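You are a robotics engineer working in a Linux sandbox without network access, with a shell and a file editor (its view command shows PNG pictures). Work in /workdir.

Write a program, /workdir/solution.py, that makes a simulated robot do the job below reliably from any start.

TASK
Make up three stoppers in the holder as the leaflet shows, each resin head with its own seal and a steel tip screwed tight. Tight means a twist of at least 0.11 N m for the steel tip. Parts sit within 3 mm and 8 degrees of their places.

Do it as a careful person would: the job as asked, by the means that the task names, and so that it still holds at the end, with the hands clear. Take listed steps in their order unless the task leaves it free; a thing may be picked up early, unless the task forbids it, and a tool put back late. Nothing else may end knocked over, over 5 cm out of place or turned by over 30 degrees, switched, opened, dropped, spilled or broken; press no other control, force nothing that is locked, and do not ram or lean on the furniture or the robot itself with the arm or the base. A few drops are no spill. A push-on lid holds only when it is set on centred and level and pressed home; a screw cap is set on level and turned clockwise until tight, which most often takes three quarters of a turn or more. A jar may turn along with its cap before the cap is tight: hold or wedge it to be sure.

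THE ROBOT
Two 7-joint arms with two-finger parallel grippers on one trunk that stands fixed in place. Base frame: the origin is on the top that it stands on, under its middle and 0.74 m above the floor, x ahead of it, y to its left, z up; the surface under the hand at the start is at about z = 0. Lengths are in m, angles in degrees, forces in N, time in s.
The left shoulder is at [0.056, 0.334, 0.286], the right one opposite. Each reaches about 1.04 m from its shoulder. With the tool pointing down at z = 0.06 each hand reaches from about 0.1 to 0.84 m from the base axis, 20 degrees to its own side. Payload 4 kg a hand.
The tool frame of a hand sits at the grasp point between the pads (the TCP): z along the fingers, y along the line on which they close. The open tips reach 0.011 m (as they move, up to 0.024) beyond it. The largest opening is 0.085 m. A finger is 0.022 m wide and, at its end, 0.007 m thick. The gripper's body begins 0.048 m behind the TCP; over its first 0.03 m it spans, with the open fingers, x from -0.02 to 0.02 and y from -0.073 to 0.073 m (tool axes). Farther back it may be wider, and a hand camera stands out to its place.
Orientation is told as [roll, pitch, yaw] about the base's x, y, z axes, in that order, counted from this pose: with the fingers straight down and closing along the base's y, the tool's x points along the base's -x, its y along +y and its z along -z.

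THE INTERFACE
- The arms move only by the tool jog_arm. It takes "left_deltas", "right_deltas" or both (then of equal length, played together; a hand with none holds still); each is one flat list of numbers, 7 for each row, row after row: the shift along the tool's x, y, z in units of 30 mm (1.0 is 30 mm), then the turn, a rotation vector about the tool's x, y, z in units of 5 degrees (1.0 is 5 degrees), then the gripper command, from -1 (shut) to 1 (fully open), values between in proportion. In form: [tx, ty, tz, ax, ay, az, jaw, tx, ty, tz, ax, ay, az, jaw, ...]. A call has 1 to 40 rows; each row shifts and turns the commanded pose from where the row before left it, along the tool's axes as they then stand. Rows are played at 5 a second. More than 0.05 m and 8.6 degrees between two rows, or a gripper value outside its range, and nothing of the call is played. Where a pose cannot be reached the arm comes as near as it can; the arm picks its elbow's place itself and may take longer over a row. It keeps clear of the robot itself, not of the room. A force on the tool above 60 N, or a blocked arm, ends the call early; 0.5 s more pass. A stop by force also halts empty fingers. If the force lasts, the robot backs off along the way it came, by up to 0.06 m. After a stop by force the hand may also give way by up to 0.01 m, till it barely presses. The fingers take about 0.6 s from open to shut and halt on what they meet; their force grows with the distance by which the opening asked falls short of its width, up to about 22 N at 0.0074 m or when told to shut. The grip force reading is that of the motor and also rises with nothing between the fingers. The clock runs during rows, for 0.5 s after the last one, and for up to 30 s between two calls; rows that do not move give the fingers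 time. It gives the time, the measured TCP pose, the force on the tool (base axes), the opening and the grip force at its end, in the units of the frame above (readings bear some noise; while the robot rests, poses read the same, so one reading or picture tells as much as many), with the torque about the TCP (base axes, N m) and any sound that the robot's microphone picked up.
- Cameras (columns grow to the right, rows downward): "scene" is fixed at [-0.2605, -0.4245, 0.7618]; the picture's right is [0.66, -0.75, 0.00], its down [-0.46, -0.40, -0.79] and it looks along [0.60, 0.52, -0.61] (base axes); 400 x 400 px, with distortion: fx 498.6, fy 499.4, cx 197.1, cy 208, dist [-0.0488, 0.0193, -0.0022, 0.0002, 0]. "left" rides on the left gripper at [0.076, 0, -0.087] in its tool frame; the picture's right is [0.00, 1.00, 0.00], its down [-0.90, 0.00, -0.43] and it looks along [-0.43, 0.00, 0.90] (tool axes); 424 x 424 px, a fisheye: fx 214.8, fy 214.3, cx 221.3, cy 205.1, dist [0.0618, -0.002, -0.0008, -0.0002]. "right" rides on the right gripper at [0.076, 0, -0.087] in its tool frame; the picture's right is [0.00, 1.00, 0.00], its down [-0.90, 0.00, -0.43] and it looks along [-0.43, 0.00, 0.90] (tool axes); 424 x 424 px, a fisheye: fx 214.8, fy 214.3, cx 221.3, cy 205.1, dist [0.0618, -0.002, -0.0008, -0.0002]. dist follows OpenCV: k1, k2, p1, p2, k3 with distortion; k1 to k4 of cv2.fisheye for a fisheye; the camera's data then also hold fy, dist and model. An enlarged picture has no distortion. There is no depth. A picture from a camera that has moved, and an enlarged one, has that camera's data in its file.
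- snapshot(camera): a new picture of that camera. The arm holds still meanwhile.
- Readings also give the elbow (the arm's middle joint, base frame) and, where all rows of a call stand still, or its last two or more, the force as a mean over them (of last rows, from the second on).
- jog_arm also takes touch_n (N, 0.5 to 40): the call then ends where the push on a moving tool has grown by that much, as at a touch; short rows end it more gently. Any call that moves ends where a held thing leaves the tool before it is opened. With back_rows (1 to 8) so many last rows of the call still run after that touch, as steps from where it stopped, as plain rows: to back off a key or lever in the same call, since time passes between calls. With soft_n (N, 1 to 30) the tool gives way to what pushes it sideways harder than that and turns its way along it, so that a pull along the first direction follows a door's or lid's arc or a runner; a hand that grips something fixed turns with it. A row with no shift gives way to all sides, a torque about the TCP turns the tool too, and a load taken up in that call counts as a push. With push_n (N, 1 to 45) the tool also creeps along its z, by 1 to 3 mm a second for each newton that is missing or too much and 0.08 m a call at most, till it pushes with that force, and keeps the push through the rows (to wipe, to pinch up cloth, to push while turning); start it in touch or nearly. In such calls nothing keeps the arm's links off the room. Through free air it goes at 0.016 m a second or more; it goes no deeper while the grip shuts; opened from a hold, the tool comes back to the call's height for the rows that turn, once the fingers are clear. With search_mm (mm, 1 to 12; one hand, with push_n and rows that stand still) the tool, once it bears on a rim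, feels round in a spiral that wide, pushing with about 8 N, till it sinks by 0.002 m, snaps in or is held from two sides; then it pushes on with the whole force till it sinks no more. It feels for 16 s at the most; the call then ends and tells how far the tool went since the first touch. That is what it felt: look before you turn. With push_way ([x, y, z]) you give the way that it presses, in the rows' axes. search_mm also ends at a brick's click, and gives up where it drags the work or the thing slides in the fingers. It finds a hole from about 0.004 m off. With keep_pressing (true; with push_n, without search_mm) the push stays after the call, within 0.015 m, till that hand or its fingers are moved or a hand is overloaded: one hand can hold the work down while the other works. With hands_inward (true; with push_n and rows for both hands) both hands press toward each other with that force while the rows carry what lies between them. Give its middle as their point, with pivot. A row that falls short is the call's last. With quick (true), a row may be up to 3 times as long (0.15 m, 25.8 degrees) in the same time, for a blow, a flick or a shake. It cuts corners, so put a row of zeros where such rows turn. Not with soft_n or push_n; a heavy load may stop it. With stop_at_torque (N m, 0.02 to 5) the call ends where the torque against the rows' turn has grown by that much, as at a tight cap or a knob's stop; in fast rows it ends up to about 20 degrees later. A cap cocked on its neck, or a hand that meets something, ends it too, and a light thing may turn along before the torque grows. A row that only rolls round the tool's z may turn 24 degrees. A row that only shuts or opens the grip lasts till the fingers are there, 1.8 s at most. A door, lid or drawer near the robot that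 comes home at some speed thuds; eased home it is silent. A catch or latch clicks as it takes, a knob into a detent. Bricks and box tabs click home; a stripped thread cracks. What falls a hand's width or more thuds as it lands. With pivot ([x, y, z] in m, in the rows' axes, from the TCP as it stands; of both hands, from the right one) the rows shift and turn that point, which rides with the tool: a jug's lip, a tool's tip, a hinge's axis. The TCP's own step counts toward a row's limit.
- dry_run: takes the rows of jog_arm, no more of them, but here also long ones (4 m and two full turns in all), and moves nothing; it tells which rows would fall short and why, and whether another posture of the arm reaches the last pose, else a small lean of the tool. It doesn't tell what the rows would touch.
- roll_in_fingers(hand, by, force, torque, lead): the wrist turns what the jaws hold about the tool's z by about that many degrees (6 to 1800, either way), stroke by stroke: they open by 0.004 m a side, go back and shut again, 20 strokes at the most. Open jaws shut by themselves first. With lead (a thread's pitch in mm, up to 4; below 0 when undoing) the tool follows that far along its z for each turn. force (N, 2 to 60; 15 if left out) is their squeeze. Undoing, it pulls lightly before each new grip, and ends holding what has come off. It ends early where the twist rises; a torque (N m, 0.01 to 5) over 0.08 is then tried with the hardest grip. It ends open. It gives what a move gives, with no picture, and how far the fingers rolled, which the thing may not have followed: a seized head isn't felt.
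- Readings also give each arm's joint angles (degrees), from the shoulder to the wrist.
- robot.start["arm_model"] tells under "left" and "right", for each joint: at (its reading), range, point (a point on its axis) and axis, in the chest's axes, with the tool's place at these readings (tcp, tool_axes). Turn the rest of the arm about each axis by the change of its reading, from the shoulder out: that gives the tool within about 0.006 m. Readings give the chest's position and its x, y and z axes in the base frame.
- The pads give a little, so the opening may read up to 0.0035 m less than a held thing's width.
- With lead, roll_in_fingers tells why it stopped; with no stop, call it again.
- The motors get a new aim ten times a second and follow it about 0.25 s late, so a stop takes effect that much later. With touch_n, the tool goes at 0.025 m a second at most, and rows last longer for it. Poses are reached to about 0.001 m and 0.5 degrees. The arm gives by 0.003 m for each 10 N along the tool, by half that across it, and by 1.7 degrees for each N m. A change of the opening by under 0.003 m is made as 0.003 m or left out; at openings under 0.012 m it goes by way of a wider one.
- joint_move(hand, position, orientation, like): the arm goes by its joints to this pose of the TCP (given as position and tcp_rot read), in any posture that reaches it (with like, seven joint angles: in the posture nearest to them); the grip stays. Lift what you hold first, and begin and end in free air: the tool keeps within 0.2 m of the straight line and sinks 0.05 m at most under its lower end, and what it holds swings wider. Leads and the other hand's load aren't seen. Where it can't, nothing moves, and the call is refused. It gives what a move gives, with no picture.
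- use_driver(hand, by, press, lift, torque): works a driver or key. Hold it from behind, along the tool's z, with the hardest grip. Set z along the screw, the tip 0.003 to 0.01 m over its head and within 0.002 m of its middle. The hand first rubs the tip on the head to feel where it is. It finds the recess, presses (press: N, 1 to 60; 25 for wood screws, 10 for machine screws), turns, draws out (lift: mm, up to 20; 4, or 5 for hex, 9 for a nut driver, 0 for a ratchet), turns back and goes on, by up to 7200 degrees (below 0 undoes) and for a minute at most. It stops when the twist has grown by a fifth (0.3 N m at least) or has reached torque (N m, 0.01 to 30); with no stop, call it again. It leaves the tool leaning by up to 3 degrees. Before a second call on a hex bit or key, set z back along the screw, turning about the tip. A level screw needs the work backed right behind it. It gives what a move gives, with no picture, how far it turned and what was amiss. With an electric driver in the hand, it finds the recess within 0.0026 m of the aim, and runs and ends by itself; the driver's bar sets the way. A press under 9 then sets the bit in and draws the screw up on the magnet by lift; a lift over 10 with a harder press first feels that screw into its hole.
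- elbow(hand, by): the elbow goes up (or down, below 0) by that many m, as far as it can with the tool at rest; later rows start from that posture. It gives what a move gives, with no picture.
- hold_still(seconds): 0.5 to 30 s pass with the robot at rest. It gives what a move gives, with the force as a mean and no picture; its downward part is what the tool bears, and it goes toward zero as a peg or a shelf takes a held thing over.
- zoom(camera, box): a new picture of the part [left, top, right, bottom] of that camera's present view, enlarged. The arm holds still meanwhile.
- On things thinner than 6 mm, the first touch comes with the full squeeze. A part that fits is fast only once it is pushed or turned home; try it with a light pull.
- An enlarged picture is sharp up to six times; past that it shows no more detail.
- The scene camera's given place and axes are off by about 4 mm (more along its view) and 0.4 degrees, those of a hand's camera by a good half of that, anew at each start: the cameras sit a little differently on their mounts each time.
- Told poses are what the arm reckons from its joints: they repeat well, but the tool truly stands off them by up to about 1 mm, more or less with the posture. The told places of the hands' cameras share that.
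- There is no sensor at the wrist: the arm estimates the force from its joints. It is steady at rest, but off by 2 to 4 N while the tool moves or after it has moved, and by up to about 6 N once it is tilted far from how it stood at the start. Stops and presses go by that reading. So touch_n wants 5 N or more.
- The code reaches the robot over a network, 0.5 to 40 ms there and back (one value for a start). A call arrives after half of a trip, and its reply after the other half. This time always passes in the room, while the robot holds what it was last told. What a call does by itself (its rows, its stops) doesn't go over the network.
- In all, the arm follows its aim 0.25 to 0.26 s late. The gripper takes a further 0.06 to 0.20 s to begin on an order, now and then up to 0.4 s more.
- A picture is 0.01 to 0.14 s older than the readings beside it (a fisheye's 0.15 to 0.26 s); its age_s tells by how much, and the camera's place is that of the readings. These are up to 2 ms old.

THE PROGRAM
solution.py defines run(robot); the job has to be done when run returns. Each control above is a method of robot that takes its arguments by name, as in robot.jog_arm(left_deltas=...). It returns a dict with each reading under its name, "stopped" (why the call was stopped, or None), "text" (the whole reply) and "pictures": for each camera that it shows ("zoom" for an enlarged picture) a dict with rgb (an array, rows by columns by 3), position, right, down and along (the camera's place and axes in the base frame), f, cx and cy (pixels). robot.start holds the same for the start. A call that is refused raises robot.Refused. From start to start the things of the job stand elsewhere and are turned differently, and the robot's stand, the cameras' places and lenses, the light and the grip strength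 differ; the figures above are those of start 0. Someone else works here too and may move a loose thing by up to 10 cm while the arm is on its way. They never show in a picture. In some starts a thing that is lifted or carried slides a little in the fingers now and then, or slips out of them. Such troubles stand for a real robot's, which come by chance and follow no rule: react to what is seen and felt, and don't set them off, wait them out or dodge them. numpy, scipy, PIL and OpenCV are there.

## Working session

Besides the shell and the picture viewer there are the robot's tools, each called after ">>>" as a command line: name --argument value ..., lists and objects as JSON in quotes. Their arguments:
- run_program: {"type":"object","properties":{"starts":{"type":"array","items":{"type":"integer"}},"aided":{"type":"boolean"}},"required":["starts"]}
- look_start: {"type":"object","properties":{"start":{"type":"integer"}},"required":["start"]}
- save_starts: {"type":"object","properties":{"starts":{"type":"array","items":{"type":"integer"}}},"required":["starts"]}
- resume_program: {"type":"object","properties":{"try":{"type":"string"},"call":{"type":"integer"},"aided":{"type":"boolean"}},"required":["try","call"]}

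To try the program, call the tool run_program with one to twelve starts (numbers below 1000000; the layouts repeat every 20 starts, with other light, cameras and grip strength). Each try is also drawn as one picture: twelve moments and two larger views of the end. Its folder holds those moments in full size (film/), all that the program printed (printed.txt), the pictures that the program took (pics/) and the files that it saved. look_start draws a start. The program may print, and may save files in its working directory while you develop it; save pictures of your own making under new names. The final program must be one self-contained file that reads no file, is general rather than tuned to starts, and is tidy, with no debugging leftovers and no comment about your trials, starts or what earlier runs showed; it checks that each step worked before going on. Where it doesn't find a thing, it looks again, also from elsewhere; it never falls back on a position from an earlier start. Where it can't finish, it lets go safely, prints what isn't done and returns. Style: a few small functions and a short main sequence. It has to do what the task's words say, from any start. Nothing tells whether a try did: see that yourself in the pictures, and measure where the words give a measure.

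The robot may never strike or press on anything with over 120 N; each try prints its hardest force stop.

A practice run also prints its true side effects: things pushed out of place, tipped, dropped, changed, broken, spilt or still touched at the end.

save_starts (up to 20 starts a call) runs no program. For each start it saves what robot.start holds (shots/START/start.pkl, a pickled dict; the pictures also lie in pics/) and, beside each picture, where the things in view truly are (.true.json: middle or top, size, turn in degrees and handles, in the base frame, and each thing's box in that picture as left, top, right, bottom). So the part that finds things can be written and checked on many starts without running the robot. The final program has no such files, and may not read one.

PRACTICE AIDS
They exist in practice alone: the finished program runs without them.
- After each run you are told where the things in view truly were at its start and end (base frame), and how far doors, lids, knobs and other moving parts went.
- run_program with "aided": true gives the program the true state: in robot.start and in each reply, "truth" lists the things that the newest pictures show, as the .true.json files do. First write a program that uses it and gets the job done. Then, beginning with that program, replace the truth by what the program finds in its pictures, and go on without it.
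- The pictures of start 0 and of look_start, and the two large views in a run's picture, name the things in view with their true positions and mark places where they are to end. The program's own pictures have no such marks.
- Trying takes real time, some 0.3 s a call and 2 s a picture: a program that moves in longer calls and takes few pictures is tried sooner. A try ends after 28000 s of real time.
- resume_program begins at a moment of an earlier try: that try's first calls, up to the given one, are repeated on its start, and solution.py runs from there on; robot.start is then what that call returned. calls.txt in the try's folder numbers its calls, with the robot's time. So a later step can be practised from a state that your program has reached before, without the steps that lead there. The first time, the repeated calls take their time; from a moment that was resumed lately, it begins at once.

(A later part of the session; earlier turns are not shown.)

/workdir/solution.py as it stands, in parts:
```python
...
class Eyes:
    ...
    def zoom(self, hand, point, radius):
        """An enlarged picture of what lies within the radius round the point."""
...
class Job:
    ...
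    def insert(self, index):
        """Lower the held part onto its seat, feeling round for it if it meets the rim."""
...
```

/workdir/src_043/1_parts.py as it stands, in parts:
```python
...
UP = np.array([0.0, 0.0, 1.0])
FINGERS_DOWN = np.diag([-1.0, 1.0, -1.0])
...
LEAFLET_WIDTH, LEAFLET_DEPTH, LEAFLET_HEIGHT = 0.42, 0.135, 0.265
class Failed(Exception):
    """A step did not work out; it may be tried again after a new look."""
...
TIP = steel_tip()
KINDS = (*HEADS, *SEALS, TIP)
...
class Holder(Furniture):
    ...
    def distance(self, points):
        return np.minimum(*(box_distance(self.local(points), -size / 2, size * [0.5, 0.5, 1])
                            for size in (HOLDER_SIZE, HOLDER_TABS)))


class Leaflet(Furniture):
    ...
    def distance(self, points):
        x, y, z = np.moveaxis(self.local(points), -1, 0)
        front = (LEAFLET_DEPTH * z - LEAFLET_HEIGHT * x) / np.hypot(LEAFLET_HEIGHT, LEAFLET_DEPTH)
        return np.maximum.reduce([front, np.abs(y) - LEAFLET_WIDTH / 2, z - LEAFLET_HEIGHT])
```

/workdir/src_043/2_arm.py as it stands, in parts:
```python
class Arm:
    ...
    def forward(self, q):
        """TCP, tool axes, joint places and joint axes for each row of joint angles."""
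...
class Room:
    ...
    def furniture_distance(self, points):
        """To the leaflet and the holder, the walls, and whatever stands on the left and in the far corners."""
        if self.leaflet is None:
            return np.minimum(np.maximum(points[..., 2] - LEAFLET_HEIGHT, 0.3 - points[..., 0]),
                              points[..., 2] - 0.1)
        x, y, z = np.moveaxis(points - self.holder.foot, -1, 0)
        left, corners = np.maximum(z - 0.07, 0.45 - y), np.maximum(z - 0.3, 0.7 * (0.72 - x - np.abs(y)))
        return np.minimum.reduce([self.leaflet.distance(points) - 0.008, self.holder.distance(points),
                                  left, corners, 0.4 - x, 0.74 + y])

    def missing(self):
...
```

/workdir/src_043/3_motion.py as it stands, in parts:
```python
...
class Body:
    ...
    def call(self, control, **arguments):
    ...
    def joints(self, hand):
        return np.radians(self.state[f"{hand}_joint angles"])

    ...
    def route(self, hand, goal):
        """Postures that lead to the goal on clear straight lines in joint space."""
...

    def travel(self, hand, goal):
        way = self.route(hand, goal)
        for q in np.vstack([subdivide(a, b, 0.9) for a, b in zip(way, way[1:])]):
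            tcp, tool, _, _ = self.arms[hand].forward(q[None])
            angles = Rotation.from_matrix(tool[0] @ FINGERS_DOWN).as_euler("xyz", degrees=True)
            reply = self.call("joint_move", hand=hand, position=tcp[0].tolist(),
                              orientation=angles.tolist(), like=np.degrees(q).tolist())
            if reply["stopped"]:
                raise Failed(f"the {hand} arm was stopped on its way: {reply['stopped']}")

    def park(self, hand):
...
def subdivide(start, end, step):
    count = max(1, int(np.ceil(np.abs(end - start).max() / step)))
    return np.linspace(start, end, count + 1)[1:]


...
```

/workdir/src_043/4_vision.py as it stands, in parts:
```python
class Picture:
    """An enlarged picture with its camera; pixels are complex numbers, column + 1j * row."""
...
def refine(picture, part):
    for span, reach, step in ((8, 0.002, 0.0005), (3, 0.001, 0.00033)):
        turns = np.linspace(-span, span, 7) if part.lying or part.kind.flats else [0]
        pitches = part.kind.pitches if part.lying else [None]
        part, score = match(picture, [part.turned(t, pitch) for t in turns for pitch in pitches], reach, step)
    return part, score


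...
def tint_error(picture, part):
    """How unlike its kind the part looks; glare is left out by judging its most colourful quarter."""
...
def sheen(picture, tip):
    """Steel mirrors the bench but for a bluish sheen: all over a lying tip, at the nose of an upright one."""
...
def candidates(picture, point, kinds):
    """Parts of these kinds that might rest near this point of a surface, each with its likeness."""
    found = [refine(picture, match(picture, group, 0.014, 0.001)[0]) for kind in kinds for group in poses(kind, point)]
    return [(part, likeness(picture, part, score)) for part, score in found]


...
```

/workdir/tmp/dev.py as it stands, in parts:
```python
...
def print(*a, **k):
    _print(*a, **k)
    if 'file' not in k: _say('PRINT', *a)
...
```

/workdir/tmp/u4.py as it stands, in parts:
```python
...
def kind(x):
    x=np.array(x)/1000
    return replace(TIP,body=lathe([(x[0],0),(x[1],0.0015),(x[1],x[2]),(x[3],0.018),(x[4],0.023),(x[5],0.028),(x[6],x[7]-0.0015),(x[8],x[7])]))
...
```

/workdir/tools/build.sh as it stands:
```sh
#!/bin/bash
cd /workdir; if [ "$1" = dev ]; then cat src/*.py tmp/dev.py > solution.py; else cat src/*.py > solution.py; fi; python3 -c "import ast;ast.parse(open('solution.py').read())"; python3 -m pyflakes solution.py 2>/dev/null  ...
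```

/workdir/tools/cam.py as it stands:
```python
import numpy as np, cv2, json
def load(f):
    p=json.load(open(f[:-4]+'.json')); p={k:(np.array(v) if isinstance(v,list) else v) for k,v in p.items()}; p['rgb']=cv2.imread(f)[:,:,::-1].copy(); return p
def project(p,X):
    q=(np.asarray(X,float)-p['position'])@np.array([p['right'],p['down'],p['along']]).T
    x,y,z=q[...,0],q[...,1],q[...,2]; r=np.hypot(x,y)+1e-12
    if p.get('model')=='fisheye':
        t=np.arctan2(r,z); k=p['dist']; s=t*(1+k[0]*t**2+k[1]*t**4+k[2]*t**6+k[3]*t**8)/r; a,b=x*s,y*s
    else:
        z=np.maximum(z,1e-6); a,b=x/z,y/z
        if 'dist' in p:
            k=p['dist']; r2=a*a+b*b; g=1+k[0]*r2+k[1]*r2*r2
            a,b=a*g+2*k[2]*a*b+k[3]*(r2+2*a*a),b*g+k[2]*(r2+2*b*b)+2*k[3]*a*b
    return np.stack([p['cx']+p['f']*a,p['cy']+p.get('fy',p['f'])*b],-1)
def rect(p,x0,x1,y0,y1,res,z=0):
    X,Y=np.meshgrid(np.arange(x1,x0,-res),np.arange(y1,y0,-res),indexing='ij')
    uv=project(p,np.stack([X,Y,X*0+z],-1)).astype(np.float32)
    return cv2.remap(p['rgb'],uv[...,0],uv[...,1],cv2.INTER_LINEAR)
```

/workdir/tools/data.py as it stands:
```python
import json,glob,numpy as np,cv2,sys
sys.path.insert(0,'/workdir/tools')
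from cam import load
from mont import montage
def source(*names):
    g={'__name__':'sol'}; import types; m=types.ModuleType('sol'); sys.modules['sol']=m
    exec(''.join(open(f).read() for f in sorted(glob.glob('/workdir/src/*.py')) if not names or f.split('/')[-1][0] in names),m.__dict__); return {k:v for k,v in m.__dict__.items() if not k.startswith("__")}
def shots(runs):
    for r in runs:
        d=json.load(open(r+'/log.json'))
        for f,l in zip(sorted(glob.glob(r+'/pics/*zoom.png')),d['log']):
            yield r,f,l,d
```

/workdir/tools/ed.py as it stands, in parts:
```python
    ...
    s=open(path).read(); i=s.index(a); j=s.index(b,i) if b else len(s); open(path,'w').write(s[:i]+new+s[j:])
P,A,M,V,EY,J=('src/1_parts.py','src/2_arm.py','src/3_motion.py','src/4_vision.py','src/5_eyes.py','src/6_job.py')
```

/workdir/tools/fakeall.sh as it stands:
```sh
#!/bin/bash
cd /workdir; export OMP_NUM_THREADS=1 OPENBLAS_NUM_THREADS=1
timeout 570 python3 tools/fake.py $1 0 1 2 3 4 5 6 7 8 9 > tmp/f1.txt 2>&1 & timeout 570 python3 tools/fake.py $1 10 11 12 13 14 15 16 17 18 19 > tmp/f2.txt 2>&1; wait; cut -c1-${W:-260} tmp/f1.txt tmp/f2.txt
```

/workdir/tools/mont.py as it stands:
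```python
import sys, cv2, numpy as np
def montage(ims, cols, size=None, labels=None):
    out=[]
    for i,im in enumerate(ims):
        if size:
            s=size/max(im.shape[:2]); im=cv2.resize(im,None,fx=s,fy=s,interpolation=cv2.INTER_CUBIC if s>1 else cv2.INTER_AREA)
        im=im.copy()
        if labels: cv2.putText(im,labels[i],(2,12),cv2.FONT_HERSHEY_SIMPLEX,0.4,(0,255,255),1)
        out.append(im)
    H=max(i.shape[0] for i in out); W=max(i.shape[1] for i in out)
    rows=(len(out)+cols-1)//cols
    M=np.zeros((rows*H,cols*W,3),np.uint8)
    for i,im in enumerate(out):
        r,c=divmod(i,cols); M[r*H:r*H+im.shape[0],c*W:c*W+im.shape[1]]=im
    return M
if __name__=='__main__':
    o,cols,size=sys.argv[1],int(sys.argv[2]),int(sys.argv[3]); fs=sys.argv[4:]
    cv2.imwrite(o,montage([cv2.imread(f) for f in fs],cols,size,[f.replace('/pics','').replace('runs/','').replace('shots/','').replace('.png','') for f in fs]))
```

```bash
cd /workdir && cat > tmp/e20.py <<'E'
import re
def sub(f,a,b):
    s=open(f).read(); assert s.count(a)==1,(f,a,s.count(a)); open(f,'w').write(s.replace(a,b))
M='src/3_motion.py'
sub(M,'''        """To the leaflet and the holder, the walls, and whatever stands on the left and in the far corners."""
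        if self.leaflet is None:
            return np.minimum(np.maximum(points[..., 2] - LEAFLET_HEIGHT, 0.3 - points[..., 0]),
                              points[..., 2] - 0.1)
        x, y, z = np.moveaxis(points - self.holder.foot, -1, 0)
        left, corners = np.maximum(z - 0.07, 0.45 - y), np.maximum(z - 0.3, 0.7 * (0.72 - x - np.abs(y)))
        return np.minimum.reduce([self.leaflet.distance(points) - 0.008, self.holder.distance(points),
                                  left, corners, 0.4 - x, 0.74 + y])
''','''        """To the leaflet, the holder, the walls, and what stands on the left, in the far corners and behind."""
        if self.leaflet is None:
            x, _, z = np.moveaxis(points, -1, 0)
            return np.minimum.reduce([np.maximum(z - LEAFLET_HEIGHT, 0.3 - x), z - 0.1, 0.23 + x])
        x, y, z = np.moveaxis(points - self.holder.foot, -1, 0)
        left, corners = np.maximum(z - 0.07, 0.45 - y), np.maximum(z - 0.3, 0.7 * (0.72 - x - np.abs(y)))
        behind = np.maximum.reduce([0.55 + x, 0.04 + y, z - 0.42])
        return np.minimum.reduce([self.leaflet.distance(points) - 0.008, self.holder.distance(points),
                                  left, corners, behind, 0.4 - x, 0.7 + x, 0.74 + y, 1.15 - y])
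''')
sub(M,'''    def travel(self, hand, goal):
        way = self.route(hand, goal)
        for q in np.vstack([subdivide(a, b, 0.9) for a, b in zip(way, way[1:])]):
            tcp, tool, _, _ = self.arms[hand].forward(q[None])
            angles = Rotation.from_matrix(tool[0] @ FINGERS_DOWN).as_euler("xyz", degrees=True)
            reply = self.call("joint_move", hand=hand, position=tcp[0].tolist(),
                              orientation=angles.tolist(), like=np.degrees(q).tolist())
            if reply["stopped"]:
                raise Failed(f"the {hand} arm was stopped on its way: {reply['stopped']}")
''','''    def swing(self, hand, q):
        """Go straight to a posture; tells why the arm was stopped, if it was."""
        tcp, tool, _, _ = self.arms[hand].forward(q[None])
        angles = Rotation.from_matrix(tool[0] @ FINGERS_DOWN).as_euler("xyz", degrees=True)
        return self.call("joint_move", hand=hand, position=tcp[0].tolist(),
                         orientation=angles.tolist(), like=np.degrees(q).tolist())["stopped"]

    def travel(self, hand, goal):
        """Go to a posture by a clear way; an arm that is stopped backs off the way that it came."""
        way = self.route(hand, goal)
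        for q in np.vstack([subdivide(a, b, 0.9) for a, b in zip(way, way[1:])]):
            before, stopped = self.joints(hand), self.swing(hand, q)
            if stopped:
                self.swing(hand, before)
                raise Failed(f"the {hand} arm was stopped on its way: {stopped}")
''')
E
grep -l "def furniture_distance" src/*; python3 tmp/e20.py && tools/build.sh; (tools/fakeall.sh 5 > tmp/fake5.txt 2>&1 &)
python3 - <<'E'
import json,glob
L=[l.split() for l in open('/workdir/runs/043_start33008/calls.txt')]
c={'joint_move':'m','jog_arm':'j','zoom':'Z','hold_still':'h','dry_run':'D','roll_in_fingers':'R','elbow':'E'}
for i in range(0,len(L),100): print(L[i][0].rjust(5),L[i][1].rjust(7),''.join(c[l[3]] for l in L[i:i+100]))
E
```

```text
src/2_arm.py
    1     0.7 jjjjmmmmhZmmmmmmmmhZmmhZmmmhZmmmmmmmmhZmmmmmhZmmhZmhZZZZZZZZZZmhZZZZmhZmmhZmmhZZmmmmhZZmmhZZmmmmmmmm
  101   179.3 hZZmmmmmmhZmmhZmmhZmhZmmmmhZZmmmmhZZmhZmmhZmmmmmmmhZZmmmmhZmmhZZmmhZmmmmmDjZjjjmDjjjZmmDjZjjjmmmDjjj
  201   350.6 ZmmDjZjjjmmmDjjjjZmmmmmmmmDjZjjjmmDjjjZmDjZjjjmmDjjjZmmDjZjjjmDjjjZmmDjZjjjmhZZZmhZZmmhZmmhZZmmhZZZm
  301   514.7 mmmmhZmmhZmmmhZZmmmmhZmmmmhZmhZmhZZmhZmmhZmmmmmhZmmhZmmmhZZmmmmmmhZZmmhZmmmhZZmhZmmhZmmmmmmmhZmmmmmh
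  401   680.8 ZmmmhZmhZmhZmDjjjjjmhZZmhZmmhZZmmhZZmmhZmmmhZmmmhZmmmhZmmmmmmhZmmhZmmmhZmmhZZmhZmmhZmmhZZmmmmmmmmmhZ
  501   851.2 ZmhZmmhZZmmmmmhZmhZZZmmmmhZmmmhZmmhZmmhZmmhZmhZmhZmmmDjjjjjmhZZmhZmmhZmhZmmhZmmhZmmhZZmmmmmhZmmhZmmm
  601  1020.9 mmhZmmmhZmhZmmhZZmmmmmhZmmhZZmmmmhZmmmmmhZmhZmmmhZmmhZZmhZmmmhZmmmmmmhZmhZmhZmmmmDjZjjjmmmmhZZZmmhZm
  701  1191.4 mhZmmhZmmhZZmmmmmhZZmmhZmmmhZZmmmmmmhZmhZZmmmmmmmhZmhZmmmmmhZmmhZmmmhZmmhZmmmmhZmmhZmmmhZZmhZZmmhZmm
  801  1356.0 hZmmhZmhZmhZmmDjjjjjmhZZmhZmmhZmmhZmhZmmmhZmmmhZmmmhZmmmmmmhZmmmhZmmmmhZmmhZZmhZmmhZmmhZZmmhZmmmmmmm
  901  1528.6 hZmmmmmhZmhZZmmmmhZmmhZmmhZmmmhZmmmhZmmmhZmhZmhZmDjZjjjmhZZmhZmmhZZmmmhZZmmmmhZmmhZmmhZmmmmhZmmhZZZm
 1001  1686.5 mhZmhZZmmmmmmhZmmhZmmmhZmhZZmmmhZmmhZZmhZmmmhZmmmhZmmhZmmmmmmhZmmmmmhZmmmhZmhZmhZmmmmmmmDjjjjjmhZZmh
 1101  1868.6 ZmmmmmmhZZmmmmhZmmhZZmmhZZmmmhZmmmhZmhZZmmhZmhZmmhZmmhZmmhZZmmhZmmmhZmmmhZZmmhZmmhZmmmmmhZmmmmmhZmhZ
 1201  2031.0 ZmmmmmmmhZmmhZmhZmhZmmmmDjZjjjmhZZmmhZZmmhZmhZmmmhZmmhZmmmmmmhZmmhZmmhZmhZZmmhZmmmhZmmmmmmmhZmmmhZmm
 1301  2206.5 mmmmmhZZmhZZmhZmmhZZmhZmmmhZmmhZmmmmmmhZmmhZmhZmhZmmDjjjjjmhZmhZmhZmmmhZmmhZmmhZZZmmmmmhZZmmmmhZmhZm
 1401  2364.9 mmmmhZmmmhZmmmmhZZmmhZZmmmmmhZmmmhZmmhZmmmmmmmmhZmmmmmmmhZZmmmhZmmmmmmhZmmmhZmhZmmhZmmmmhZmhZmhZmmmm
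 1501  2553.5 mmmmDjZjjjmmmDjjjjmmmmmDjZmmDjZjjjmDjjjjmmDjZjjjmmmmDjjjjmmmmDjZjjjmDjjRRRjjZmmmDjZjjjmmmmDjjjjmhZmh
 1601  2841.8 ZmmhZmhZmmmmmmhZmmhZZmmmhZZZmhZmmhZmmmmmmhZmmhZmmhZmmmhZmmmhZmmhZZZZmhZmhZZmmmmmmhZmmhZZmhZmmhZmmmhZ
 1701  3002.4 mmmmmmmhZmmmmhZmmmmhZmhZmhZmmmDjZmmmDjZjjjmmDjjjjmmDjZmDjZjjjmmmmmDjjjjmmmmmDjZjjjmDjRRRjjZmhZmhZmmh
 1801  3286.6 ZmmhZZmmhZmmhZmmmmmhZmmhZmmhZmhZZmmhZZmmhZmmmhZmhZZmhZZmmmhZmmhZmmmhZZmmmmhZmmmhZmmhZmmhZmmmhZmhZmhZ
 1901  3449.9 mhZZmhZZmmmmmmmmmmDjZjjjmmmmDjjjjmmmDjZjjjmmDjRRRjjZmmmmTraceback (most recent call last):
  File "/workdir/tmp/e20.py", line 5, in <module>
    sub(M,'''        """To the leaflet and the holder, the walls, and whatever stands on the left and in the far corners."""
    ~~~^^^^^^^^^^^^^^^^^^^^^^^^^^^^^^^^^^^^^^^^^^^^^^^^^^^^^^^^^^^^^^^^^^^^^^^^^^^^^^^^^^^^^^^^^^^^^^^^^^^^^^^^^^^^^^^^^^^^^
            if self.leaflet is None:
            ^^^^^^^^^^^^^^^^^^^^^^^^
    ...<14 lines>...
                                      left, corners, behind, 0.4 - x, 0.7 + x, 0.74 + y, 1.15 - y])
                                      ^^^^^^^^^^^^^^^^^^^^^^^^^^^^^^^^^^^^^^^^^^^^^^^^^^^^^^^^^^^^^
    ''')
    ^^^^
  File "/workdir/tmp/e20.py", line 3, in sub
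    s=open(f).read(); assert s.count(a)==1,(f,a,s.count(a)); open(f,'w').write(s.replace(a,b))
                             ^^^^^^^^^^^^^
AssertionError: ('src/3_motion.py', '        """To the leaflet and the holder, the walls, and whatever stands on the left and in the far corners."""\n        if self.leaflet is None:\n            return np.minimum(np.maximum(points[..., 2] - LEAFLET_HEIGHT, 0.3 - points[..., 0]),\n                              points[..., 2] - 0.1)\n        x, y, z = np.moveaxis(points - self.holder.foot, -1, 0)\n        left, corners = np.maximum(z - 0.07, 0.45 - y), np.maximum(z - 0.3, 0.7 * (0.72 - x - np.abs(y)))\n        return np.minimum.reduce([self.leaflet.distance(points) - 0.008, self.holder.distance(points),\n                                  left, corners, 0.4 - x, 0.74 + y])\n', 0)
```

View /workdir/runs/043_start33008/film.png

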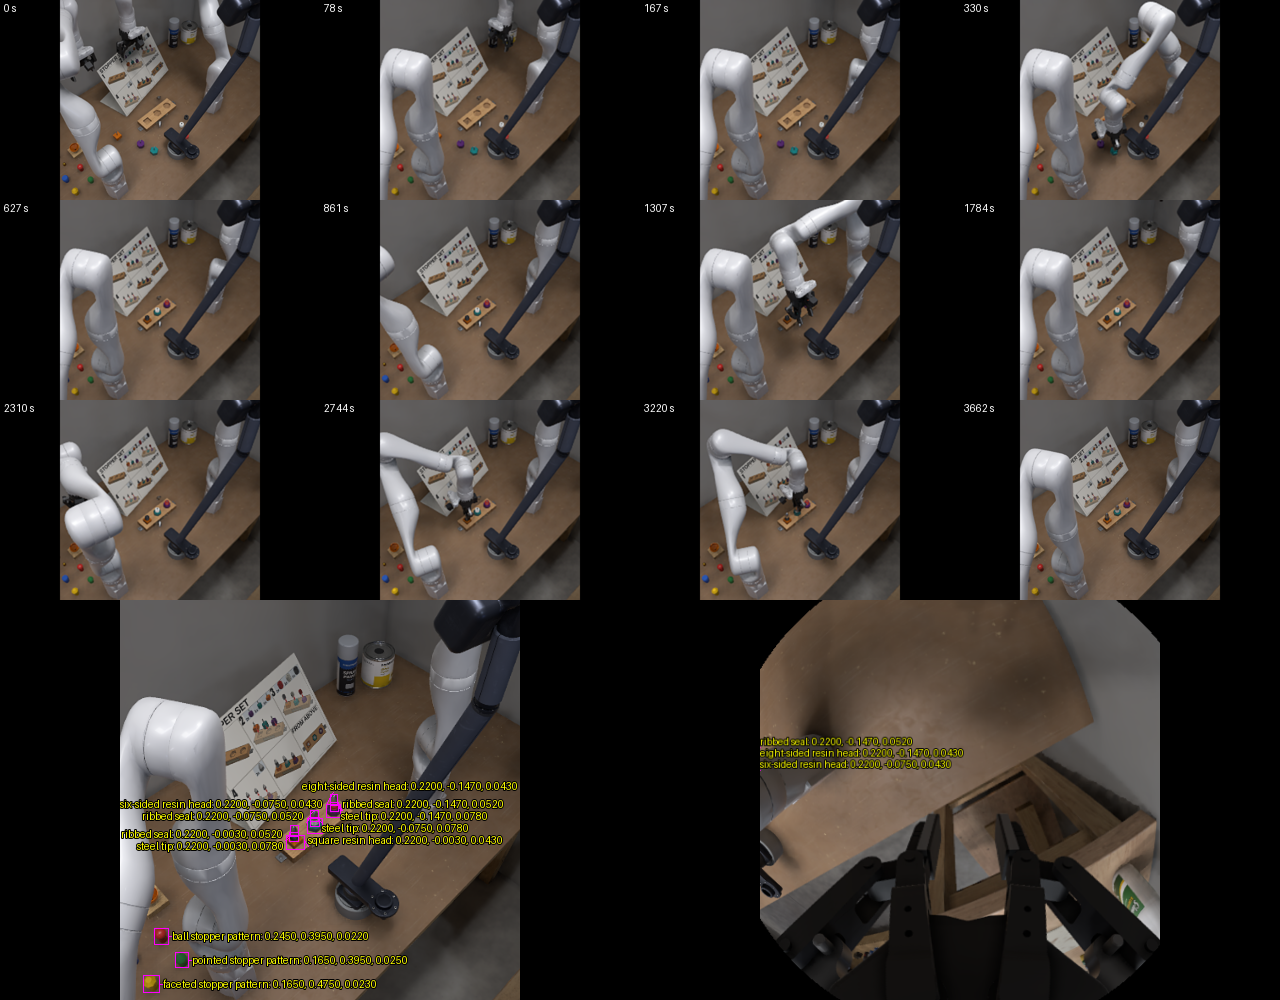

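```bash
cd /workdir && pkill -f fake.py; sed -i "0,/^sub(M,/s//sub('src\/2_arm.py',/" tmp/e20.py && python3 tmp/e20.py && tools/build.sh; diff <(cat src_043/*.py) solution.py | wc -l; sleep 1; (tools/fakeall.sh 5 > tmp/fake5.txt 2>&1 &)
python3 - <<'E'
import json,glob,sys
sys.path.insert(0,'/workdir/tools')
from mont import montage
L=[l.split() for l in open('/workdir/runs/043_start33008/calls.txt')]
Z=[i for i,l in enumerate(L) if l[3]=='zoom']
F=sorted(glob.glob('/workdir/runs/043_start33008/pics/*zoom.png'),key=lambda f:int(f.split('/')[-1].split('_')[0]))
print(len(Z),len(F))
F=F[len(F)-len(Z):] if len(F)>=len(Z) else F
off=len(Z)-len(F)
for k,i in enumerate(Z):
    if k>=off and L[i-2][3]=='dry_run' and i>260:
        f=F[k-off]; j=json.load(open(f[:-4]+'.json')); print(i+1,f.split('/')[-1],j['position'],j['along'])
E
python3 - <<'E'
import json,glob
for f in glob.glob('/workdir/shots/8/pics/*.true.json'):
    d=json.load(open(f)); d=d if isinstance(d,list) else d.get('things',d)
    print(f[-20:],[(t['name'][:9],t['centre'],t['yaw']) for t in d if t['name'] in ('steel tip','ribbed seal') or 'head' in t['name']])
E
```

```text
38
448 448
272 314_zoom.png [0.196, -0.054, 0.1947] [-0.06, 0.0151, -0.9981]
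684 743_zoom.png [0.1959, -0.054, 0.1944] [-0.0583, 0.0134, -0.9982]
952 1018_zoom.png [0.1979, -0.0522, 0.1954] [-0.0574, 0.0125, -0.9983]
1227 1297_zoom.png [0.1965, -0.0533, 0.1948] [-0.0629, 0.0158, -0.9979]
1507 1582_zoom.png [0.2404, -0.0454, 0.1704] [-0.4293, 0.0035, -0.9032]
1526 1601_zoom.png [0.0059, -0.1505, 0.1126] [0.8203, 0.2967, -0.489]
1531 1606_zoom.png [0.0863, -0.1721, 0.1708] [0.2126, 0.3743, -0.9026]
1545 1620_zoom.png [0.0095, -0.1487, 0.123] [0.777, 0.277, -0.5654]
1564 1639_zoom.png [-0.0656, -0.1592, 0.1723] [0.4269, -0.0365, -0.9036]
1583 1659_zoom.png [0.0764, -0.0658, 0.2004] [-0.1903, 0.0997, -0.9766]
1733 1812_zoom.png [0.1661, -0.022, 0.1145] [-0.4371, -0.7511, -0.4949]
1739 1818_zoom.png [0.1612, -0.0846, 0.1698] [-0.371, -0.2199, -0.9022]
1754 1833_zoom.png [0.1964, -0.217, 0.1227] [-0.6304, 0.5294, -0.5678]
1758 1837_zoom.png [0.2033, -0.2205, 0.1133] [-0.6913, 0.5258, -0.4957]
1779 1858_zoom.png [-0.1214, -0.1397, 0.1732] [0.4007, -0.1501, -0.9038]
1921 2002_zoom.png [0.3081, -0.2768, 0.1237] [-0.079, 0.8162, -0.5724]
1939 2020_zoom.png [0.2052, -0.332, 0.1721] [0.4225, -0.0759, -0.9031]
/000_scene.true.json [('square re', [0.263, 0.163, 0.028], 2.0), ('ribbed se', [0.099, -0.173, 0.011], -79.0), ('six-sided', [0.073, 0.087, 0.028], -119.0), ('ribbed se', [0.085, -0.121, 0.011], 112.0), ('eight-sid', [0.147, 0.109, 0.028], 138.0), ('steel tip', [0.076, -0.059, 0.009], 3.0), ('steel tip', [0.165, -0.041, 0.009], 84.0), ('steel tip', [0.298, -0.166, 0.009], -133.0)]
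/000_right.true.json [('square re', [0.263, 0.163, 0.028], 2.0), ('ribbed se', [0.099, -0.173, 0.011], -79.0), ('six-sided', [0.073, 0.087, 0.028], -119.0), ('ribbed se', [0.085, -0.121, 0.011], 112.0), ('eight-sid', [0.147, 0.109, 0.028], 138.0), ('steel tip', [0.076, -0.059, 0.009], 3.0), ('steel tip', [0.165, -0.041, 0.009], 84.0), ('steel tip', [0.298, -0.166, 0.009], -133.0)]
s/000_left.true.json [('square re', [0.263, 0.163, 0.028], 2.0), ('ribbed se', [0.099, -0.173, 0.011], -79.0), ('six-sided', [0.073, 0.087, 0.028], -119.0), ('ribbed se', [0.085, -0.121, 0.011], 112.0), ('eight-sid', [0.147, 0.109, 0.028], 138.0), ('steel tip', [0.076, -0.059, 0.009], 3.0), ('steel tip', [0.165, -0.041, 0.009], 84.0), ('steel tip', [0.298, -0.166, 0.009], -133.0)]
```

```bash
cd /workdir && python3 - <<'E'
import json,glob,sys
L=[l.split() for l in open('/workdir/runs/043_start33008/calls.txt')]
Z=[i+1 for i,l in enumerate(L) if l[3]=='zoom']
F=sorted(glob.glob('/workdir/runs/043_start33008/pics/*zoom.png'),key=lambda f:int(f.split('/')[-1].split('_')[0]))
M=dict(zip(Z,F))
sel=[z for z in Z if 50<z<75]+[272]+[z for z in Z if 400<z<414]+[684,1507,1526,1583,1921]
for z in sel:
    j=json.load(open(M[z][:-4]+'.json')); print(z,M[z].split('/')[-1],j['position'],j['along'])
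open('/workdir/tmp/sel.txt','w').write(' '.join(M[z] for z in sel))
E
python3 tools/mont.py tmp/m.png 6 280 $(cat tmp/sel.txt); sed -n 40,400p src/4_vision.py
```

```text
53 069_zoom.png [0.1705, -0.0759, 0.4806] [-0.1381, -0.2315, -0.963]
54 070_zoom.png [0.1704, -0.0759, 0.4806] [-0.1381, -0.2314, -0.963]
55 071_zoom.png [0.1704, -0.0759, 0.4807] [-0.138, -0.2313, -0.9631]
56 073_zoom.png [0.1704, -0.0759, 0.4807] [-0.1381, -0.2313, -0.9631]
57 074_zoom.png [0.1704, -0.0759, 0.4807] [-0.138, -0.2313, -0.9631]
58 075_zoom.png [0.1704, -0.0759, 0.4807] [-0.138, -0.2313, -0.9631]
59 076_zoom.png [0.1704, -0.0759, 0.4807] [-0.1381, -0.2313, -0.9631]
60 077_zoom.png [0.1704, -0.0759, 0.4807] [-0.138, -0.2313, -0.9631]
61 078_zoom.png [0.1704, -0.0759, 0.4807] [-0.1381, -0.2313, -0.9631]
62 079_zoom.png [0.1704, -0.0759, 0.4807] [-0.138, -0.2313, -0.9631]
65 083_zoom.png [0.2943, 0.1742, 0.4802] [-0.1331, -0.2338, -0.9631]
66 084_zoom.png [0.2943, 0.1743, 0.4801] [-0.1332, -0.2339, -0.9631]
67 085_zoom.png [0.2943, 0.1743, 0.4801] [-0.1332, -0.234, -0.9631]
68 086_zoom.png [0.2943, 0.1743, 0.4801] [-0.1332, -0.234, -0.9631]
71 090_zoom.png [0.2697, -0.3001, 0.4801] [-0.2668, 0.0018, -0.9637]
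272 314_zoom.png [0.196, -0.054, 0.1947] [-0.06, 0.0151, -0.9981]
401 450_zoom.png [0.3944, -0.5745, 0.4202] [-0.2667, -0.0024, -0.9638]
406 455_zoom.png [0.2219, -0.003, 0.2661] [0.2309, -0.1374, -0.9632]
409 458_zoom.png [0.2215, -0.0754, 0.2663] [0.2309, -0.1373, -0.9632]
412 462_zoom.png [0.2209, -0.1471, 0.2663] [0.2306, -0.1376, -0.9633]
684 743_zoom.png [0.1959, -0.054, 0.1944] [-0.0583, 0.0134, -0.9982]
1507 1582_zoom.png [0.2404, -0.0454, 0.1704] [-0.4293, 0.0035, -0.9032]
1526 1601_zoom.png [0.0059, -0.1505, 0.1126] [0.8203, 0.2967, -0.489]
1583 1659_zoom.png [0.0764, -0.0658, 0.2004] [-0.1903, 0.0997, -0.9766]
1921 2002_zoom.png [0.3081, -0.2768, 0.1237] [-0.079, 0.8162, -0.5724]

    def edges(self, blur):
        """Twice the direction of the edge at each pixel, with a size near 1 on a clear edge."""
        if blur not in self.fields:
            smooth = cv2.GaussianBlur(self.colour, (0, 0), blur)
            along = cv2.Sobel(smooth, -1, 0, 1) - 1j * cv2.Sobel(smooth, -1, 1, 0)
            along /= np.median(np.abs(along), axis=(0, 1)) + 1e-4
            energy = (np.abs(along) ** 2).sum(axis=2)
            crest = cv2.dilate(energy, np.ones((2 * blur + 1,) * 2))
            self.fields[blur] = np.pad(((along ** 2).sum(axis=2) / (crest + 12))[1:-1, 1:-1], 1)
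        return self.fields[blur]


def sample(image, pixels):
    """The image at the nearest pixels; outside it, at its border."""
    rows, columns = (np.clip(x + 0.5, 0, size - 1).astype(int)
                     for x, size in zip((pixels.imag, pixels.real), image.shape))
    return image[rows, columns]


def spread(picture, strokes, count):
    """Points on the strokes, evenly spaced in the picture, and the strokes' directions there."""
    lines = np.diff(picture.pixel(strokes))[:, 0]
    ends = np.cumsum(np.abs(lines))
    way = (np.arange(count) + 0.5) * ends[-1] / count
    which = np.searchsorted(ends, way)
    (first, last), lengths = strokes[which].transpose(1, 0, 2), np.abs(lines[which])
    return last + (first - last) * ((ends[which] - way) / lengths)[:, None], lines[which] / lengths


def grid(reach, step):
    """Level shifts on a square grid."""
    line = np.arange(-round(reach / step), round(reach / step) + 1) * step
    return np.stack(np.meshgrid(line, line, 0.0), -1).reshape(-1, 3)


def match(picture, shapes, reach, step):
    """The shape whose outline, shifted within reach, lies best on edges; and how well, up to 1."""
    edges = picture.edges(max(1, round(max(0.7 * step, 0.00035) * picture.scale(shapes[0].foot))))
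    shifts, found = grid(reach, step), []
    for shape in shapes:
        points, directions = spread(picture, shape.strokes(picture), 120)
        scores = (sample(edges, picture.pixel(points, shifts)) @ directions.conj() ** 2).real / len(points)
        found.append((shape.moved(shifts[scores.argmax()]), scores.max()))
    return max(found, key=lambda pair: pair[1])


def poses(kind, middle):
    """Groups of ways in which a part may rest with its middle over this point of a surface."""
    upright = [Part(kind, middle, yaw) for yaw in (np.arange(0, 360 / kind.flats, 8) if kind.flats else [0])]
    lying = [upright[0].turned(yaw, kind.pitches[0]) for yaw in range(0, 360, 12)]
    return [upright, *(np.array_split(lying, 5) if kind is TIP else [lying])]


def refine(picture, part):
    for span, reach, step in ((8, 0.002, 0.0005), (3, 0.001, 0.00033)):
        turns = np.linspace(-span, span, 7) if part.lying or part.kind.flats else [0]
        pitches = part.kind.pitches if part.lying else [None]
        part, score = match(picture, [part.turned(t, pitch) for t in turns for pitch in pitches], reach, step)
    return part, score


def colours(picture, part, centre, *sizes):
    """For each list of sizes, samples of the colour on the part's outline, scaled about a point."""
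    rim = picture.pixel(spread(picture, picture.outline(part.world(part.kind.body)), 40)[0])
    centre = picture.pixel(centre)
    return [sample(picture.colour, (centre + np.outer(scales, rim - centre)).ravel()) for scales in sizes]


def tint_error(picture, part):
    """How unlike its kind the part looks; glare is left out by judging its most colourful quarter."""
    inside, around = colours(picture, part, part.middle, np.linspace(0.5, 0.95, 6), (1.5, 1.8, 2.1))
    strength = np.linalg.norm(inside[:, 1:], axis=1)
    tint = np.r_[np.median(inside[:, 0]) - np.median(around[:, 0]),
                 np.median(inside[strength >= np.quantile(strength, 0.75), 1:], axis=0)]
    return min(np.linalg.norm((tint - np.multiply(part.kind.tint, [1, vivid, vivid])) * part.kind.weights)
               for vivid in (1.0, 1.2, 1.4))


def sheen(picture, tip):
    """Steel mirrors the bench but for a bluish sheen: all over a lying tip, at the nose of an upright one."""
    centre = tip.middle if tip.lying else tip.world(0.027 * UP)
    inner, outer, around = (np.mean(colour[:, 2] - colour[:, 1]) for colour in
                            colours(picture, tip, centre, (0.1, 0.2, 0.3, 0.4), (0.7, 0.8, 0.9), (1.5, 1.8, 2.1)))
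    if tip.lying:
        return np.clip(inner - around - 0.08, -0.3, 0.03)
    return np.clip(inner - around - 0.1 - 2 * max(outer - around, 0), -0.3, 0.1)


def overflow(picture, part):
    """The share of the outline beyond which the part's colour goes on."""
    inside, beyond, around = colours(picture, part, part.middle, (0.6, 0.8), (1.25,), (1.8, 2.1))
    own, other = (np.linalg.norm((beyond - np.median(colour, axis=0)) * [0.3, 1, 1], axis=1)
                  for colour in (inside, around))
    return np.mean(own < 0.6 * other)


def likeness(picture, part, score):
    """The score of a part's outline, weighed with its colours; a lying seal's ribs break its outline up."""
    score += 0.1 * (part.lying and part.kind in SEALS) - max(tint_error(picture, part) - 0.2, 0)
    return score + (sheen(picture, part) if part.kind is TIP else -0.6 * overflow(picture, part))


def candidates(picture, point, kinds):
    """Parts of these kinds that might rest near this point of a surface, each with its likeness."""
    found = [refine(picture, match(picture, group, 0.014, 0.001)[0]) for kind in kinds for group in poses(kind, point)]
    return [(part, likeness(picture, part, score)) for part, score in found]


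def likeliest(found, least):
    return max([(None, least), *found], key=lambda pair: pair[1])[0]


def identify(picture, point, kinds, least, unlikely=()):
    found = candidates(picture, point, kinds)
    return likeliest([(part, score - 0.08 * (part.kind in unlikely)) for part, score in found], least)


def spots(picture, cells, in_view):
    """Those cells of a square grid at which something small differs from the bench round it."""
    side, scale = round(len(cells) ** 0.5), picture.scale(cells.mean(axis=0))
    coded = np.uint8(np.clip((picture.colour - [4, 0, 0]) * [60, 250, 250] + 128, 0, 255))
    bench = cv2.medianBlur(coded, 2 * round(0.03 * scale) + 1)
    contrast = cv2.GaussianBlur(np.float32(coded) - bench, (0, 0), 0.0015 * scale) / [60, 25, 25]
    contrast = np.minimum(np.linalg.norm(sample(contrast, picture.pixel(cells)), axis=1), 2) * in_view
    contrast = cv2.GaussianBlur(contrast.reshape(side, side), (0, 0), 2.0)
    peaks = (contrast == cv2.dilate(contrast, np.ones((7, 7)))) & (contrast > 0.5)
    return cells[peaks.ravel()][np.argsort(-contrast[peaks])]


def locate_furniture(picture):
    """The holder and the leaflet in a view of the whole bench, or None."""
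    guesses = [Holder(np.array([0.3, y, 0.0]), yaw) for y in (-0.3, 0.0, 0.3) for yaw in range(-88, 90, 4)]
    holder, _ = match(picture, guesses, 0.15, 0.005)
    holder, holder_score = match(picture, [holder.moved(0, t) for t in range(-3, 4)], 0.008, 0.002)
    guesses = [Leaflet(holder.foot + [0.22, 0, 0], yaw) for yaw in range(-30, 31, 2)]
    leaflet, _ = match(picture, guesses, 0.2, 0.005)
    leaflet, leaflet_score = match(picture, [leaflet.moved(0, t / 2) for t in range(-4, 5)], 0.01, 0.002)
    return (holder, leaflet) if holder_score > 0.42 and leaflet_score > 0.5 else None


def measure_holder(picture, holder):
    """Where the holder seems to be, in depth too, and how well it matches there."""
    sight = (holder.foot - picture.eye) / np.linalg.norm(holder.foot - picture.eye)
    for turns, depth, reach, step in (([-1.5, 0, 1.5, 178.5, 180, 181.5], 0.012, 0.015, 0.001),
                                      (np.linspace(-0.8, 0.8, 5), 0.005, 0.0015, 0.0005),
                                      (np.linspace(-0.2, 0.2, 5), 0.0015, 0.0005, 0.00025)):
        guesses = [holder.moved(d * sight, t) for t in turns for d in np.linspace(-depth, depth, 7)]
        holder, score = match(picture, guesses, reach, step)
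    return holder, score
```

View /workdir/tmp/m.png

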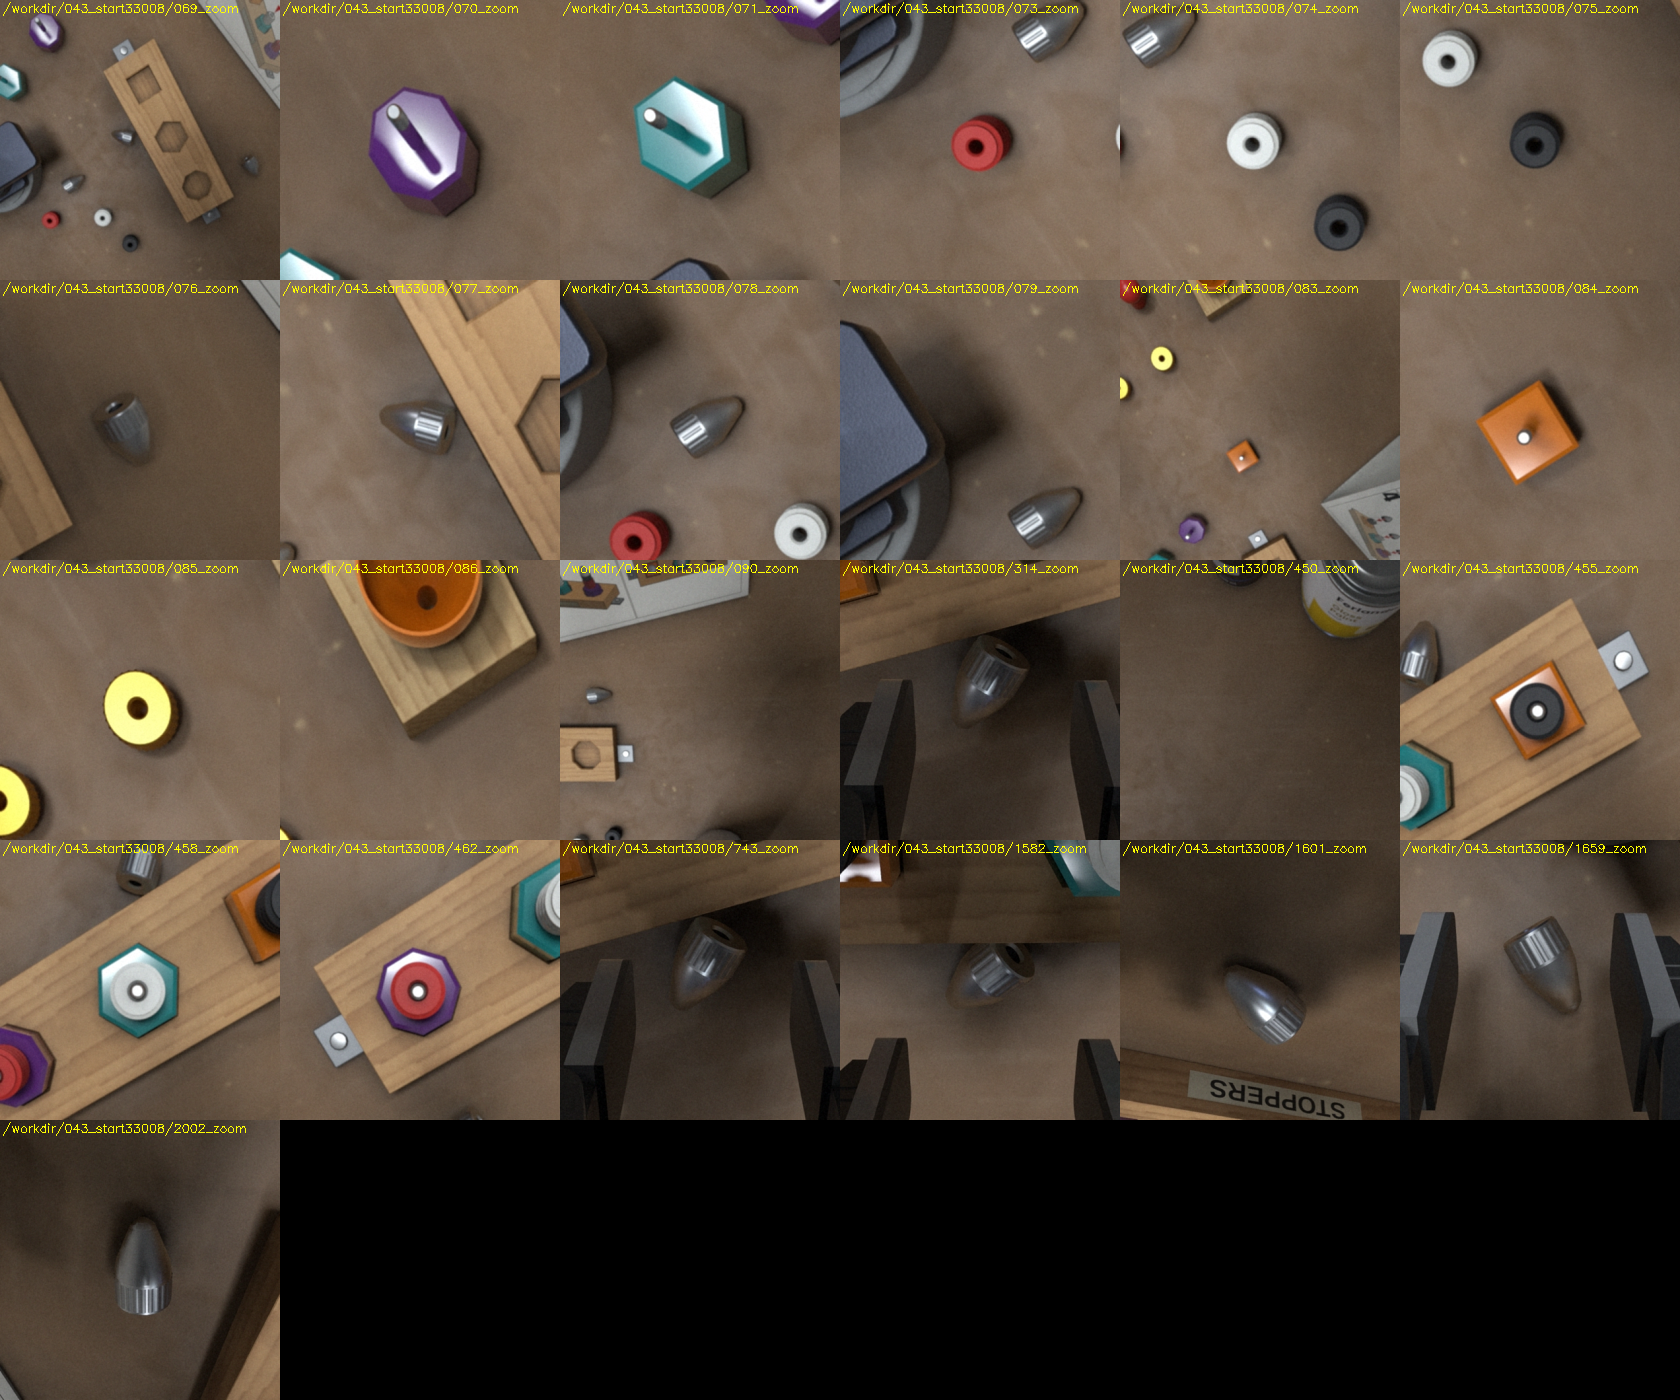

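```bash
cd /workdir && cat > tmp/dull.py <<'E'
import sys; sys.path.insert(0,'tools')
from data import *
source(); from sol import *
F=sorted(glob.glob('runs/043_start33008/pics/*zoom.png'),key=lambda f:int(f.split('/')[-1].split('_')[0]))
p=np.array([0.298,-0.166,0.0]); out=[]
for f in F:
    j=json.load(open(f[:-4]+'.json')); d={k:np.array(v) if isinstance(v,list) else v for k,v in j.items()}
    q=(p+0.01*UP-d['position'])@np.array([d['right'],d['down'],d['along']]).T
    if q[2]<=0: continue
    uv=np.array([d['cx'],d['cy']])+d['f']*q[:2]/q[2]
    if np.abs(uv-212).max()<70 and d['f']/q[2]>3000:
        pic=Picture(load(f),np.zeros(3)); c=candidates(pic,p,KINDS); c.sort(key=lambda x:-x[1])
        t=[x for x in c if x[0].kind is TIP][0]
        print(f[-14:],d['position'].round(2),f'best {c[0][0].kind.name} {c[0][1]:.2f} | tip {t[1]:.2f} lying {t[0].lying} edge {refine(pic,t[0])[1]:.2f} tint {tint_error(pic,t[0]):.2f} sheen {sheen(pic,t[0]):.2f}',flush=True); out.append(f)
open('tmp/sel.txt','w').write(' '.join(out[:24]))
E
OMP_NUM_THREADS=1 timeout 200 python3 tmp/dull.py; python3 tools/mont.py tmp/m.png 6 220 $(cat tmp/sel.txt); cat tmp/f1.txt tmp/f2.txt | cut -c1-200
```

```text
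s/076_zoom.png [ 0.17 -0.08  0.48] best steel tip 0.39 | tip 0.39 lying True edge 0.36 tint 0.04 sheen 0.03
/1989_zoom.png [ 0.3  -0.13  0.3 ] best steel tip 0.60 | tip 0.60 lying True edge 0.57 tint 0.04 sheen 0.03
/2002_zoom.png [ 0.31 -0.28  0.12] best steel tip 0.48 | tip 0.48 lying True edge 0.45 tint 0.04 sheen 0.03
0 5 ok  takes 13 calls 194 short 0 cpu 19 []
1 5 ok  takes 14 calls 232 short 0 cpu 24 []
10 5 ok  takes 12 calls 180 short 0 cpu 17 []
11 5 ok  takes 12 calls 196 short 0 cpu 17 []
```

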